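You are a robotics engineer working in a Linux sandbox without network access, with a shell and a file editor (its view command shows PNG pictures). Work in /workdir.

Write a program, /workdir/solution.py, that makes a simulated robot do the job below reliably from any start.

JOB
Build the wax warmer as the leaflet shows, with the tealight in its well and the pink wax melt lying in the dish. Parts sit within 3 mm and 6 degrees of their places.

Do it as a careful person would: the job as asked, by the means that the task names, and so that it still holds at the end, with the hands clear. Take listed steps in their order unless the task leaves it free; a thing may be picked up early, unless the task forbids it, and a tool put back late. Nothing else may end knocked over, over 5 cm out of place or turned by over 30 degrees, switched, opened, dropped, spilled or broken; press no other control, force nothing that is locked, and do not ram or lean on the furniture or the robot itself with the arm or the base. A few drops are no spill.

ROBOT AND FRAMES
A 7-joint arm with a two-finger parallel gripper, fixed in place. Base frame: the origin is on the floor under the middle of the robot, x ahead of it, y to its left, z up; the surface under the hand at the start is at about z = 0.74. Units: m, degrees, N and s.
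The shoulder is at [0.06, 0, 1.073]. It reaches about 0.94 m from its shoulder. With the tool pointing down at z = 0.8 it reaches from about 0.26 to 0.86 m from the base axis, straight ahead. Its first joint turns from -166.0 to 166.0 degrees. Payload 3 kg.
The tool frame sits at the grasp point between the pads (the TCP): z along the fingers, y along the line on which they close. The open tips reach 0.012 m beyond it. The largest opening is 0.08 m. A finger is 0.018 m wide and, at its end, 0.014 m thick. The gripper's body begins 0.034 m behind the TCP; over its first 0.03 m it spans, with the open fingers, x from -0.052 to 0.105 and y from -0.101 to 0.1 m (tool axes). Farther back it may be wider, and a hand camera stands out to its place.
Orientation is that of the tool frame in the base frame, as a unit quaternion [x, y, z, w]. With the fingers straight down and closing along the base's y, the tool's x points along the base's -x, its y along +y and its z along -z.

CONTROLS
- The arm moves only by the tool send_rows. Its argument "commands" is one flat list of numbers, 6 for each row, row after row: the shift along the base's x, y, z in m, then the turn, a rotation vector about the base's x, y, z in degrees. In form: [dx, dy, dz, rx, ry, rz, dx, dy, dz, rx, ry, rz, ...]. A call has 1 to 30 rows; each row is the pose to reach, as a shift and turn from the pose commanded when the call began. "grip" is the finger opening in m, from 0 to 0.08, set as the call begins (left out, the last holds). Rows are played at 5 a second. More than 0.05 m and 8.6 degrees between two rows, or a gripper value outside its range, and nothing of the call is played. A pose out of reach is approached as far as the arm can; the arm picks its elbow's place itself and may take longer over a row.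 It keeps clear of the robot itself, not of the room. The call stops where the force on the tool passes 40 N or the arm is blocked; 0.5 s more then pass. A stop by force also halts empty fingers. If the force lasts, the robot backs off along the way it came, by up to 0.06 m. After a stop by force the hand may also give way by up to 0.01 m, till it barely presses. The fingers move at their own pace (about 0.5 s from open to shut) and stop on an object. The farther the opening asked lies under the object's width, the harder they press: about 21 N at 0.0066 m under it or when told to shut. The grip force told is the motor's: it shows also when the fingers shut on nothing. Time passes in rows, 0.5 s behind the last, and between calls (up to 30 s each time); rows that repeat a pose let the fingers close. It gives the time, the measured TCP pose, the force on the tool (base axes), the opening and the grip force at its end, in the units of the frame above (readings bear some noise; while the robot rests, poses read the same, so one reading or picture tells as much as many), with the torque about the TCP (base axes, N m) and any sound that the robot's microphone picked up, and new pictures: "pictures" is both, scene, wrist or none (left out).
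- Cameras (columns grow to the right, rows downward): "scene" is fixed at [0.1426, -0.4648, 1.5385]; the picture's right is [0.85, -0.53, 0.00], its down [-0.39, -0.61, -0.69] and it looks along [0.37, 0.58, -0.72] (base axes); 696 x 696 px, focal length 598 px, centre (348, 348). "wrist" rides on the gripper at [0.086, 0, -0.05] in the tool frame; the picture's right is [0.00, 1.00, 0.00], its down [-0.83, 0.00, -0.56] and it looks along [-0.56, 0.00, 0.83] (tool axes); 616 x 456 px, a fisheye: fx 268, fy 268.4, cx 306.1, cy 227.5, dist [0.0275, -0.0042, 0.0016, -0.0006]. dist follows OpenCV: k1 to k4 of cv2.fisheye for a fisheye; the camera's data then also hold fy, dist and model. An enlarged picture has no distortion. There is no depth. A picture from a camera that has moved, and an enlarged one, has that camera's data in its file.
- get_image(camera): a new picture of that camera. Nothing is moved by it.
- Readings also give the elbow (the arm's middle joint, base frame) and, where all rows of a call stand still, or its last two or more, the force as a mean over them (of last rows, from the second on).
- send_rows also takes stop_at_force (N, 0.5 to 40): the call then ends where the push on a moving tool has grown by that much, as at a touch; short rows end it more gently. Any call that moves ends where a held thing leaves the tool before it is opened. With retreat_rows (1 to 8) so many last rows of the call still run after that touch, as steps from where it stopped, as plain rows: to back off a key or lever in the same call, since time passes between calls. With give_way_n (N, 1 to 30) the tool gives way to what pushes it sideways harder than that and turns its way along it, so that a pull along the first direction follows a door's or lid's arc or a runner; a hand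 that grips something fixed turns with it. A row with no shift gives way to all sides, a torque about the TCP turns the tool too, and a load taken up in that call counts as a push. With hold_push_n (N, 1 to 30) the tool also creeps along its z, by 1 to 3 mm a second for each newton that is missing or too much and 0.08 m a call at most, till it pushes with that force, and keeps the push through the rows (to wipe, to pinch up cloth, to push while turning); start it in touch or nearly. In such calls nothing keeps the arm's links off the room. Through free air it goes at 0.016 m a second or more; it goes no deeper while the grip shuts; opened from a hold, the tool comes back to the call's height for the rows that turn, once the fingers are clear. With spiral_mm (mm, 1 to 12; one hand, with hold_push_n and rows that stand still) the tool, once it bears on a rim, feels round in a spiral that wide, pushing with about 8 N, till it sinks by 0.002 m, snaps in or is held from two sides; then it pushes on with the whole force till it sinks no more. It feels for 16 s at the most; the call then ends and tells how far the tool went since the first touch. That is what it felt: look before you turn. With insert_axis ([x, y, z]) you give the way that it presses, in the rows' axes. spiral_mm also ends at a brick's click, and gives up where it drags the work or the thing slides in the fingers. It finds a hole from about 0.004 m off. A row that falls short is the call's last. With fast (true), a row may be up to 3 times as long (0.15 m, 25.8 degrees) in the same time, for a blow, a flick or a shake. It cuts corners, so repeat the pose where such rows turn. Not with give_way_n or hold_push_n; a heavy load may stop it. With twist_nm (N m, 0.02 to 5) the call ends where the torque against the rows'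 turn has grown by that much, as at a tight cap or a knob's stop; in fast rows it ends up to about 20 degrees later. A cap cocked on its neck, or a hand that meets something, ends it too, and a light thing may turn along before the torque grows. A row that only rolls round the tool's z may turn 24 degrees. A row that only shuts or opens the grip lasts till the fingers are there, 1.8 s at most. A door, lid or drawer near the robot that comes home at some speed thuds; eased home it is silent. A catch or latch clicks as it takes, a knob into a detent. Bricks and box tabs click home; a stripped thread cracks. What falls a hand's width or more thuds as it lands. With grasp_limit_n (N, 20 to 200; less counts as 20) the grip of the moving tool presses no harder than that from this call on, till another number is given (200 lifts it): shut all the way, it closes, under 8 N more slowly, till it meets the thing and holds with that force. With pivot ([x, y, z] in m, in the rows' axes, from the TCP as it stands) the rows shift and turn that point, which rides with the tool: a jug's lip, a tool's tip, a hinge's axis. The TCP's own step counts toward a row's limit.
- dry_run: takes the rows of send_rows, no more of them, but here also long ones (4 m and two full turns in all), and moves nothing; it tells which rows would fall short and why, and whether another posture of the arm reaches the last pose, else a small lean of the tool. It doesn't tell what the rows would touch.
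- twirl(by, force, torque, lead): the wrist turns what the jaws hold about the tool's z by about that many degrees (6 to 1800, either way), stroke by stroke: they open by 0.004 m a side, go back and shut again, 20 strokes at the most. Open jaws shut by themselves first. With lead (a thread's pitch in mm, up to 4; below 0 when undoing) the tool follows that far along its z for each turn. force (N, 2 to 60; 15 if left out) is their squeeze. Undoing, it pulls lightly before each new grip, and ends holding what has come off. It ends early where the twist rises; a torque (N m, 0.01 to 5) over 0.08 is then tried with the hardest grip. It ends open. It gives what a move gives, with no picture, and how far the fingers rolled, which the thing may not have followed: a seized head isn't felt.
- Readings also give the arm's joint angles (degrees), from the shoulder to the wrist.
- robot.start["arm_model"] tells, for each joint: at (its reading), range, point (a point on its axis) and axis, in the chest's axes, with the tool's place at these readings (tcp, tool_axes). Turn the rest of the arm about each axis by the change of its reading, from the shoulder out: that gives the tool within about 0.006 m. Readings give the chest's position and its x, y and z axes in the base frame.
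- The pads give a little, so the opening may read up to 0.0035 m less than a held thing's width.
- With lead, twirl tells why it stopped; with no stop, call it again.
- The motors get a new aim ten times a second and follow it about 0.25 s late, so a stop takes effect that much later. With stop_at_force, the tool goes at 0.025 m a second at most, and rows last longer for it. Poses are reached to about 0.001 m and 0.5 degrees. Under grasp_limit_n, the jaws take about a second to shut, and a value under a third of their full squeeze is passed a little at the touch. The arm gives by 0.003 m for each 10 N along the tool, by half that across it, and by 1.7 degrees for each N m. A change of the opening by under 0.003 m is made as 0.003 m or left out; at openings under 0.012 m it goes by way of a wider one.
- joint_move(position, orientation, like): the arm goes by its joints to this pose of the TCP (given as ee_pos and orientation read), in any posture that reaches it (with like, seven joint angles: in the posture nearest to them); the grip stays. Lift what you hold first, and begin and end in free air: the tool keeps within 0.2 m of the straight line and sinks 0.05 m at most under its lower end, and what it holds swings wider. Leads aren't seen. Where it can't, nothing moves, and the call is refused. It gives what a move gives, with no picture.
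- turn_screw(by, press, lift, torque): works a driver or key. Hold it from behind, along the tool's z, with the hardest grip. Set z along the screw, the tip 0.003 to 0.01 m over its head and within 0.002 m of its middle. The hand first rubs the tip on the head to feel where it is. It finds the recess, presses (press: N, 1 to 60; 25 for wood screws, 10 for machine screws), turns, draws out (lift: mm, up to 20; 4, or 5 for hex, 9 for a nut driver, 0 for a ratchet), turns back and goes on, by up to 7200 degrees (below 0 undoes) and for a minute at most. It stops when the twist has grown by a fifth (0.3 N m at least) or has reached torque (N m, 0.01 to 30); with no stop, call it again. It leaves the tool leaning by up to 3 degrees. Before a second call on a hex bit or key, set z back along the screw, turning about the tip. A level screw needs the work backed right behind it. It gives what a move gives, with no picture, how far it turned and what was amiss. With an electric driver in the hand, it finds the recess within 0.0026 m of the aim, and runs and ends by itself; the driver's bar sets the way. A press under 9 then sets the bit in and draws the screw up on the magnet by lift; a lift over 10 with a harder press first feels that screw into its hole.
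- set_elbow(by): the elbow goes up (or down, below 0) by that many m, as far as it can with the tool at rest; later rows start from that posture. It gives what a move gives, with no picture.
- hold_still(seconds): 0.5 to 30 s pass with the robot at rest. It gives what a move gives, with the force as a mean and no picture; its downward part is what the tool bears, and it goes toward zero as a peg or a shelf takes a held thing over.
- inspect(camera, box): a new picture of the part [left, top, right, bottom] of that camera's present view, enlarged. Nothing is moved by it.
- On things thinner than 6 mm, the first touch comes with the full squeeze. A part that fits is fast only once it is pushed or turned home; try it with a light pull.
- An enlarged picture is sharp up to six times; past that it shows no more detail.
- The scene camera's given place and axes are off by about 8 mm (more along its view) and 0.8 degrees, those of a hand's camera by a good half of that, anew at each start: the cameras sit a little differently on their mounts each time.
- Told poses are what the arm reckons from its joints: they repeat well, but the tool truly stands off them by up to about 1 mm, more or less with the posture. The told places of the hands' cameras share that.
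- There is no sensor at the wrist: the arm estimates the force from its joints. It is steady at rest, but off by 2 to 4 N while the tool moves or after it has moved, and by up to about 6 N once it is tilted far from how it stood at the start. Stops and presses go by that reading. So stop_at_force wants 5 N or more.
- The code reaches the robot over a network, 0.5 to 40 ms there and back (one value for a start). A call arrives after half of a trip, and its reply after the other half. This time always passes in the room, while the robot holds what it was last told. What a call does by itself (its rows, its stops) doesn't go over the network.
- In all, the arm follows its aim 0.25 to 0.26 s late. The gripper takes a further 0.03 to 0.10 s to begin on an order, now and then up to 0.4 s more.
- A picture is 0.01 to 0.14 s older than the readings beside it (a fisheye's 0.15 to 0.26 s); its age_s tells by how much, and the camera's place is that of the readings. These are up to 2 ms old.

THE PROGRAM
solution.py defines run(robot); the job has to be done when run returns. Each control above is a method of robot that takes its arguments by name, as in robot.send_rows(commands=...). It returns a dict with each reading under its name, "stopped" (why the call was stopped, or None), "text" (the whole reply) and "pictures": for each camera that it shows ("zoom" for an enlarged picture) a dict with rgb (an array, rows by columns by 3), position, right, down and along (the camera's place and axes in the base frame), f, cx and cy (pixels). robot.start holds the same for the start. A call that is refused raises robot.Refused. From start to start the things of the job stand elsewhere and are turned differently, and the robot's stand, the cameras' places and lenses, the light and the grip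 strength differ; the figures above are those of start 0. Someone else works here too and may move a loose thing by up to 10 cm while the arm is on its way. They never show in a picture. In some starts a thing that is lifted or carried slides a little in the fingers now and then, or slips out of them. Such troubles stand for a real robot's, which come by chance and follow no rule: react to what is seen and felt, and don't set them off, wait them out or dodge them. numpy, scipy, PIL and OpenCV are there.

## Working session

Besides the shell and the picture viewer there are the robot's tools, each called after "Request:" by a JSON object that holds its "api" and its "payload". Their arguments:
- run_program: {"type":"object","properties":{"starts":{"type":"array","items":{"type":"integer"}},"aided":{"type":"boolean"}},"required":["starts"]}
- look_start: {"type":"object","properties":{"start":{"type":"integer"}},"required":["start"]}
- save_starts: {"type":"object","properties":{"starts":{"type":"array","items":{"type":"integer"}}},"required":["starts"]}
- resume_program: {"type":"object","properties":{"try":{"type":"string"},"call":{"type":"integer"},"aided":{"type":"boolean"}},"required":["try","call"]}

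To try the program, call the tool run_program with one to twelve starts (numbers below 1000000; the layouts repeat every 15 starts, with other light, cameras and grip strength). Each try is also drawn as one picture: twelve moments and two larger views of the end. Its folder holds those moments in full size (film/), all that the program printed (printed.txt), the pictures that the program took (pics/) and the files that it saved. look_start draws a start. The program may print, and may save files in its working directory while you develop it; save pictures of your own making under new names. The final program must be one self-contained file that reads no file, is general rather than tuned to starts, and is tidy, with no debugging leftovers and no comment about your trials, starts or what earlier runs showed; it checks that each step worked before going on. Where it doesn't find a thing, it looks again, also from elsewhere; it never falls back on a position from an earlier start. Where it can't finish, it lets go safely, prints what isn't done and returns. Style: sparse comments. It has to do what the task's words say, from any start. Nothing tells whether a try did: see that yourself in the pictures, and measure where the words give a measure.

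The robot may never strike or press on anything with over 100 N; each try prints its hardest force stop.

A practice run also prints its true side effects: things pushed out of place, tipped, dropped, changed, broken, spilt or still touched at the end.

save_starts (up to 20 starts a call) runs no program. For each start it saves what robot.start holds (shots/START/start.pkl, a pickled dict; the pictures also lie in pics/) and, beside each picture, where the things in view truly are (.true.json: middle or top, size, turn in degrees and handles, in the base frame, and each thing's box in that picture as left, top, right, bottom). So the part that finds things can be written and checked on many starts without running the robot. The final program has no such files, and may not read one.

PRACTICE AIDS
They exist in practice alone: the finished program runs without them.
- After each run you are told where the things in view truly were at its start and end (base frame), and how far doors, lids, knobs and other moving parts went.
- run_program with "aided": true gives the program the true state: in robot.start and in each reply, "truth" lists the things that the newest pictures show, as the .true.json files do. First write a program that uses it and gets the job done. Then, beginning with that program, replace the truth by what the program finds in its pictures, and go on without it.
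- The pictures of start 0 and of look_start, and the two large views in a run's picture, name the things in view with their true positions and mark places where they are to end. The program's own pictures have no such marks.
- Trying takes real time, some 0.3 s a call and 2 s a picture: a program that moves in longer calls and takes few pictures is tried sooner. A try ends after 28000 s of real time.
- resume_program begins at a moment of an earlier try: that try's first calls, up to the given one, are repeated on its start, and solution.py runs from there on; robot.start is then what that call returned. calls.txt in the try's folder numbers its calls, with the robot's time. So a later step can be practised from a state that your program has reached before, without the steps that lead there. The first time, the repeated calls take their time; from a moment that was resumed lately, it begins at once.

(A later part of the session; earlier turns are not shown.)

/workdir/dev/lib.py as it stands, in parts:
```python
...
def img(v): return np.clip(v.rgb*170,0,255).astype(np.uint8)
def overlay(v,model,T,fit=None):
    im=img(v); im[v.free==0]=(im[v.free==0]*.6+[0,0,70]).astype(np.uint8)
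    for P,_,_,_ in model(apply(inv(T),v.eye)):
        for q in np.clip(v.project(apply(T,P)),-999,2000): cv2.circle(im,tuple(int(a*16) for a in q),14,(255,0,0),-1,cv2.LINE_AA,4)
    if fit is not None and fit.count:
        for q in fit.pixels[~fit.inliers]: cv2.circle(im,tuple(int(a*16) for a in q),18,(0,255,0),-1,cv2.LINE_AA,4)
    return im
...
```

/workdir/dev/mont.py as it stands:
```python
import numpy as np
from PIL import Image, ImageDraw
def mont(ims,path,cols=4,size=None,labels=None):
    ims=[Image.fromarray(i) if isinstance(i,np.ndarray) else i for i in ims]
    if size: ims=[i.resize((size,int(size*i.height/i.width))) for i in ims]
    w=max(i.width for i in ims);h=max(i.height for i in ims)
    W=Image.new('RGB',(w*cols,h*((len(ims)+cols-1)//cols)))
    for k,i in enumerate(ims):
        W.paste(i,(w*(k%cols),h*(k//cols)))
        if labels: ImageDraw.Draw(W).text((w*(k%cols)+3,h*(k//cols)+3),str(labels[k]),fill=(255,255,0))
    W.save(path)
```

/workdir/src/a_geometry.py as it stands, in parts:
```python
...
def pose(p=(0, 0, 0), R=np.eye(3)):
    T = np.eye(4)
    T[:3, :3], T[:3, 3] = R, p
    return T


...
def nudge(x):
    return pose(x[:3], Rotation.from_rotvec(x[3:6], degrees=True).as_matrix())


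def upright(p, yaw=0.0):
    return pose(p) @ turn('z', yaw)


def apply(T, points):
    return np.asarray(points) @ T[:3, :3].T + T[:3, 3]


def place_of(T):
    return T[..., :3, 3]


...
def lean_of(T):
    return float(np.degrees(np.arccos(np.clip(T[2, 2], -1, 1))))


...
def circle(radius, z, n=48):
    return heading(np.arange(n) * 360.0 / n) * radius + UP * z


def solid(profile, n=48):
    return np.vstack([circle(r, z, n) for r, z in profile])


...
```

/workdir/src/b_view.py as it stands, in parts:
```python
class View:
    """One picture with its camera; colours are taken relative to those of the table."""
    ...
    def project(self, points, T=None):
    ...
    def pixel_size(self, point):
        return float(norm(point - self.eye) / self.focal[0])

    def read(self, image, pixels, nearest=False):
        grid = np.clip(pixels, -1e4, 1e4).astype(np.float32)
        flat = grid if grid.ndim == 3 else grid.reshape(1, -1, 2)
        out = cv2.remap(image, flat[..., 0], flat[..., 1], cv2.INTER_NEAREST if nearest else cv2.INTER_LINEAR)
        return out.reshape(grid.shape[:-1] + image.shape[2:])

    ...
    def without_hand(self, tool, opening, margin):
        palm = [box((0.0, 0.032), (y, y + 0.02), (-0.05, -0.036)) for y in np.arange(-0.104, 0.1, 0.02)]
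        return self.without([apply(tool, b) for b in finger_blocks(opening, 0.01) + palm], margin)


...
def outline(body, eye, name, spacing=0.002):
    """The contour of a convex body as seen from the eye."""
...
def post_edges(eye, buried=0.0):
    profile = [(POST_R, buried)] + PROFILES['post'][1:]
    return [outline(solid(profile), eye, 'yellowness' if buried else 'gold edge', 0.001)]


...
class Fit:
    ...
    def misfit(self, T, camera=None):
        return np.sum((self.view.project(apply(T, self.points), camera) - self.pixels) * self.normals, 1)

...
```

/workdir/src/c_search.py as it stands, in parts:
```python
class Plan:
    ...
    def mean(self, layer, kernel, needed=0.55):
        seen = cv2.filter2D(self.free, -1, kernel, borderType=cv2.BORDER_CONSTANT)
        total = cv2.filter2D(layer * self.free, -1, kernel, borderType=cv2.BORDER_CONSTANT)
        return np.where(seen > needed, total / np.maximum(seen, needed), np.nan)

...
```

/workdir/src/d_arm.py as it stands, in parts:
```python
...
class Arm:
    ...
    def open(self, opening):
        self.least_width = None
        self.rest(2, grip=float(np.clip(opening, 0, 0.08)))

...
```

View /workdir/a.png

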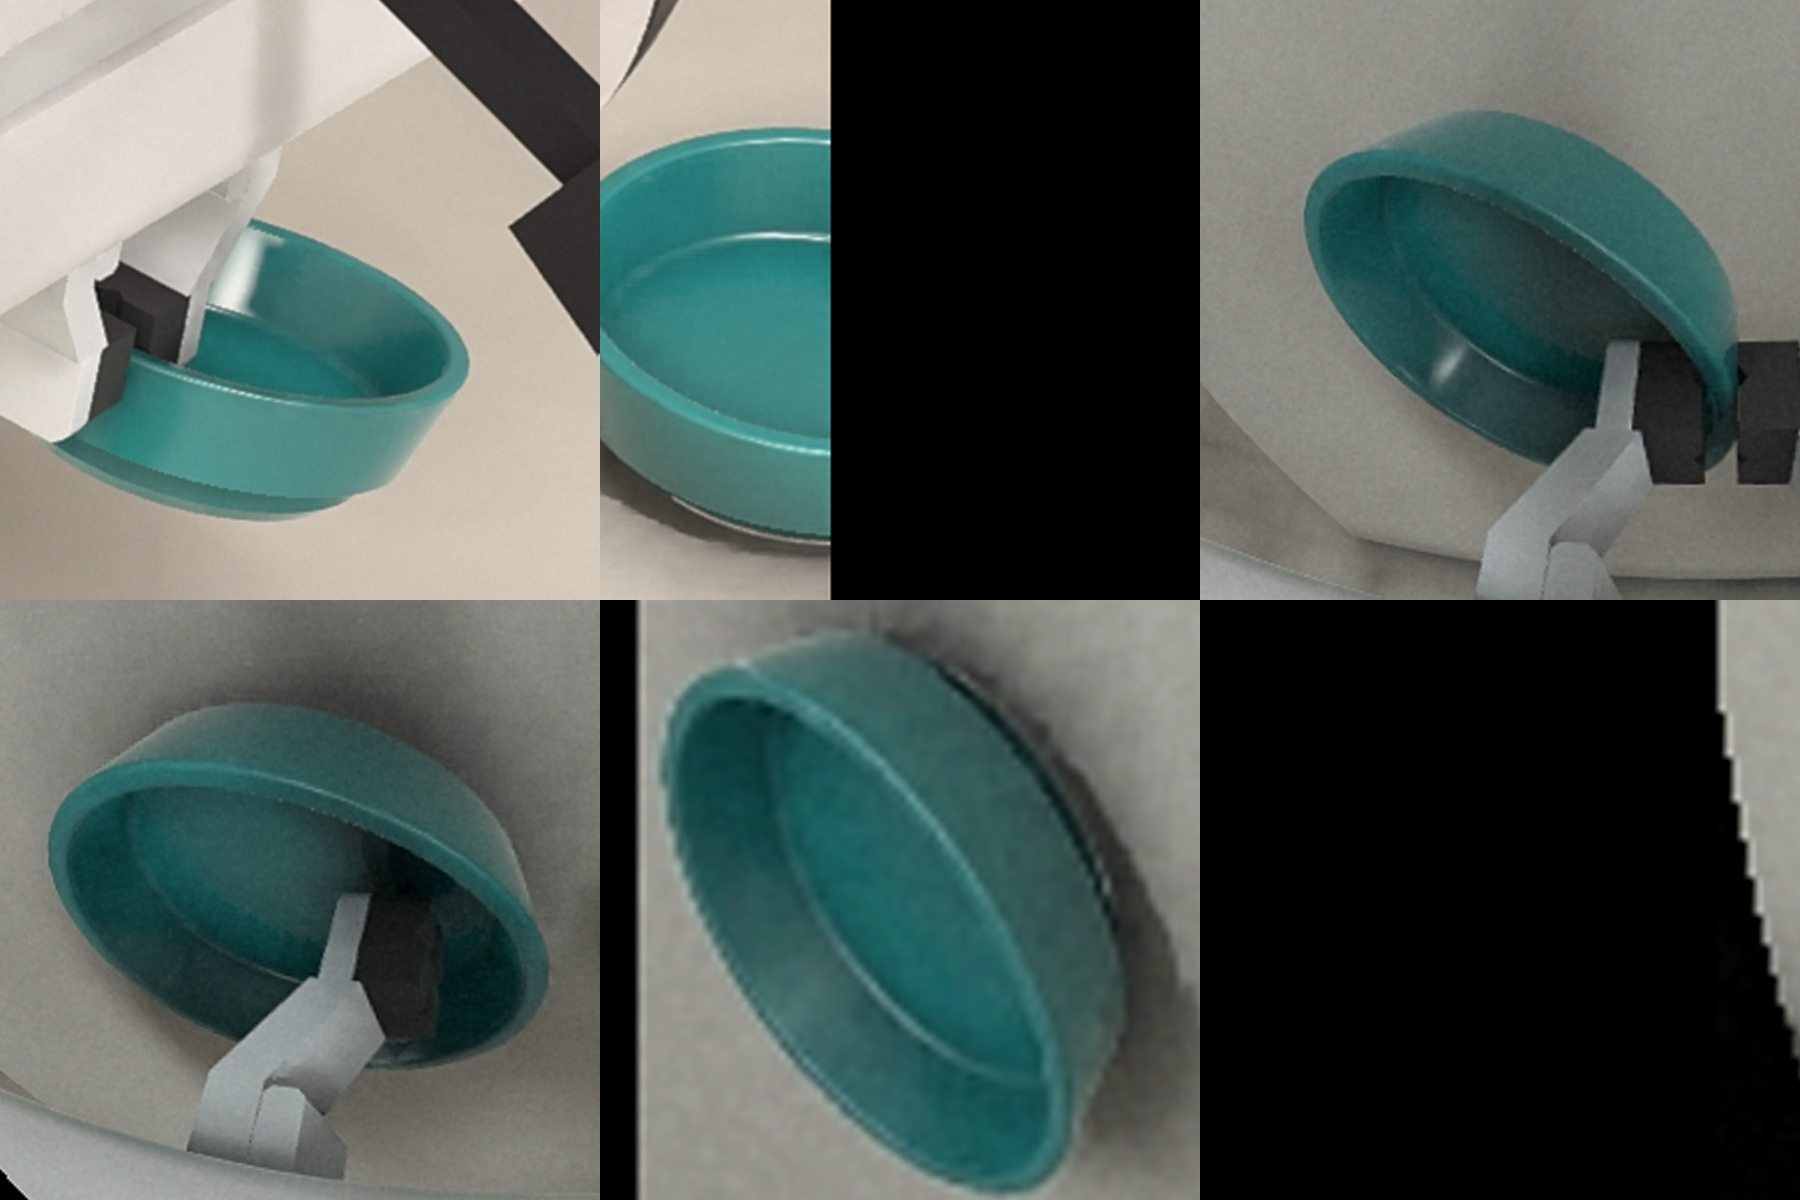

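```bash
cd /workdir; cat > dev/t5.py <<'E'
exec(open('/workdir/dev/lib.py').read())
L=pickle.load(open('runs/004_start7/log.pkl','rb'))
L3=pickle.load(open('runs/003_start7/log.pkl','rb'))
M=nudge(np.r_[.0011,.0014,.0038,.25,0,.43]); tc=View(L3[0]['pic']).table_colour
def V(l,op): return View(l['pic'],M,tc).without_hand(pose(l['p'],l['R']),op,0.0015)
D=upright([.646,-.46,.74])
vs=[(V(L3[23],.08),D),(V(L3[25],.08),D),(V(L3[27],.08),D),(V(L[20],.03),D),(V(L[19],.046),D),(V(L[24],.03),upright([.646,-.452,.74]))]
def prof(x):
    r1,z1,rr,rho=x
    return [(r1,z1)]+[(rr-rho+rho*np.cos(a),DISH_H-rho+rho*np.sin(a)) for a in np.radians([-10,20,50,80])]
def cost(x,show=False):
    tot=[];ims=[]
    for v,g in vs:
        m=lambda e:[outline(solid(prof(x),96),e,'teal edge')]
        f=Fit(v,m,g,[.01,.01,.0005,.2,.2,.01],reach=.003)
        r=f.misfit(f.T)*v.pixel_size(place_of(g))*1e3
        tot.append(np.mean(np.minimum(r**2,.5)))
        if show: print(place_of(f.T),f.quality,np.sqrt(tot[-1])); ims.append(overlay(v,m,f.T,f))
    if show: mont(ims,'a.png',3,600)
    return sum(tot)
x0=np.array([.037,.007,.0412,.0015])
r=minimize(cost,x0,method='Nelder-Mead',options=dict(initial_simplex=np.vstack([x0,x0+np.eye(4)*.001]),maxfev=120))
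print(r.x*1e3); cost(r.x,True)
# posts
P=[(V(L3[41],.08),upright([.6189,.216,.746])),(V(L3[41],.08),upright([.636,.257,.746])),(V(L3[41],.08),upright([.601,.174,.746])),(V(L[8],.012),upright([.636,.257,.746])),(V(L[8],.012),upright([.601,.174,.746]))]
ims=[]
for v,g in P:
    f=Fit(v,lambda e:post_edges(e,.016),g,[.003,.003,.0002,2,2,.01],reach=.002); print(place_of(f.T),lean_of(f.T),f.quality)
    im=img(v); 
    q=v.project(apply(f.T,[0,0,.075])); k=5
    x0,y0=int(q[0]-50),int(q[1]-50)
    im=cv2.warpAffine(im,np.array([[k,0,-x0*k+2],[0,k,-y0*k+2]],float),(500,500),flags=cv2.INTER_CUBIC)
    for r_,z in((.006,.076),(.004,.076),(.004,.082),(.0023,.085)):
        for p in (v.project(apply(f.T,circle(r_,z,24)))-[x0,y0])*k+2: cv2.circle(im,(int(p[0]),int(p[1])),1,(255,0,0),-1)
    ims.append(im)
mont(ims,'b.png',5,400)
E
python3 dev/t5.py
```

```text
[35.6963  7.9957 41.366   0.9196]
[ 0.6456 -0.4598  0.7394] 0.9530201342281879 0.17934897832588662
[ 0.6459 -0.4606  0.7396] 0.9328859060402684 0.1879087389811783
[ 0.6469 -0.4599  0.7401] 1.0 0.03808999207826174
[ 0.6458 -0.4596  0.7391] 0.8943089430894309 0.24064887441499125
[ 0.6459 -0.461   0.7372] 0.9714285714285714 0.33821863655051065
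[ 0.6453 -0.4512  0.7381] 1.0 0.09883395091254496
[0.6173 0.2154 0.7459] 0.7954326309097233 0.6627218934911243
[0.6353 0.2571 0.7459] 0.7685338739336126 0.6190476190476191
[0.5991 0.1747 0.7459] 0.8276403758723586 0.6272189349112426
[0.634  0.258  0.7459] 0.5153765162030021 0.6686390532544378
[0.6007 0.1738 0.7459] 1.3453363884907403 0.6647058823529411
```

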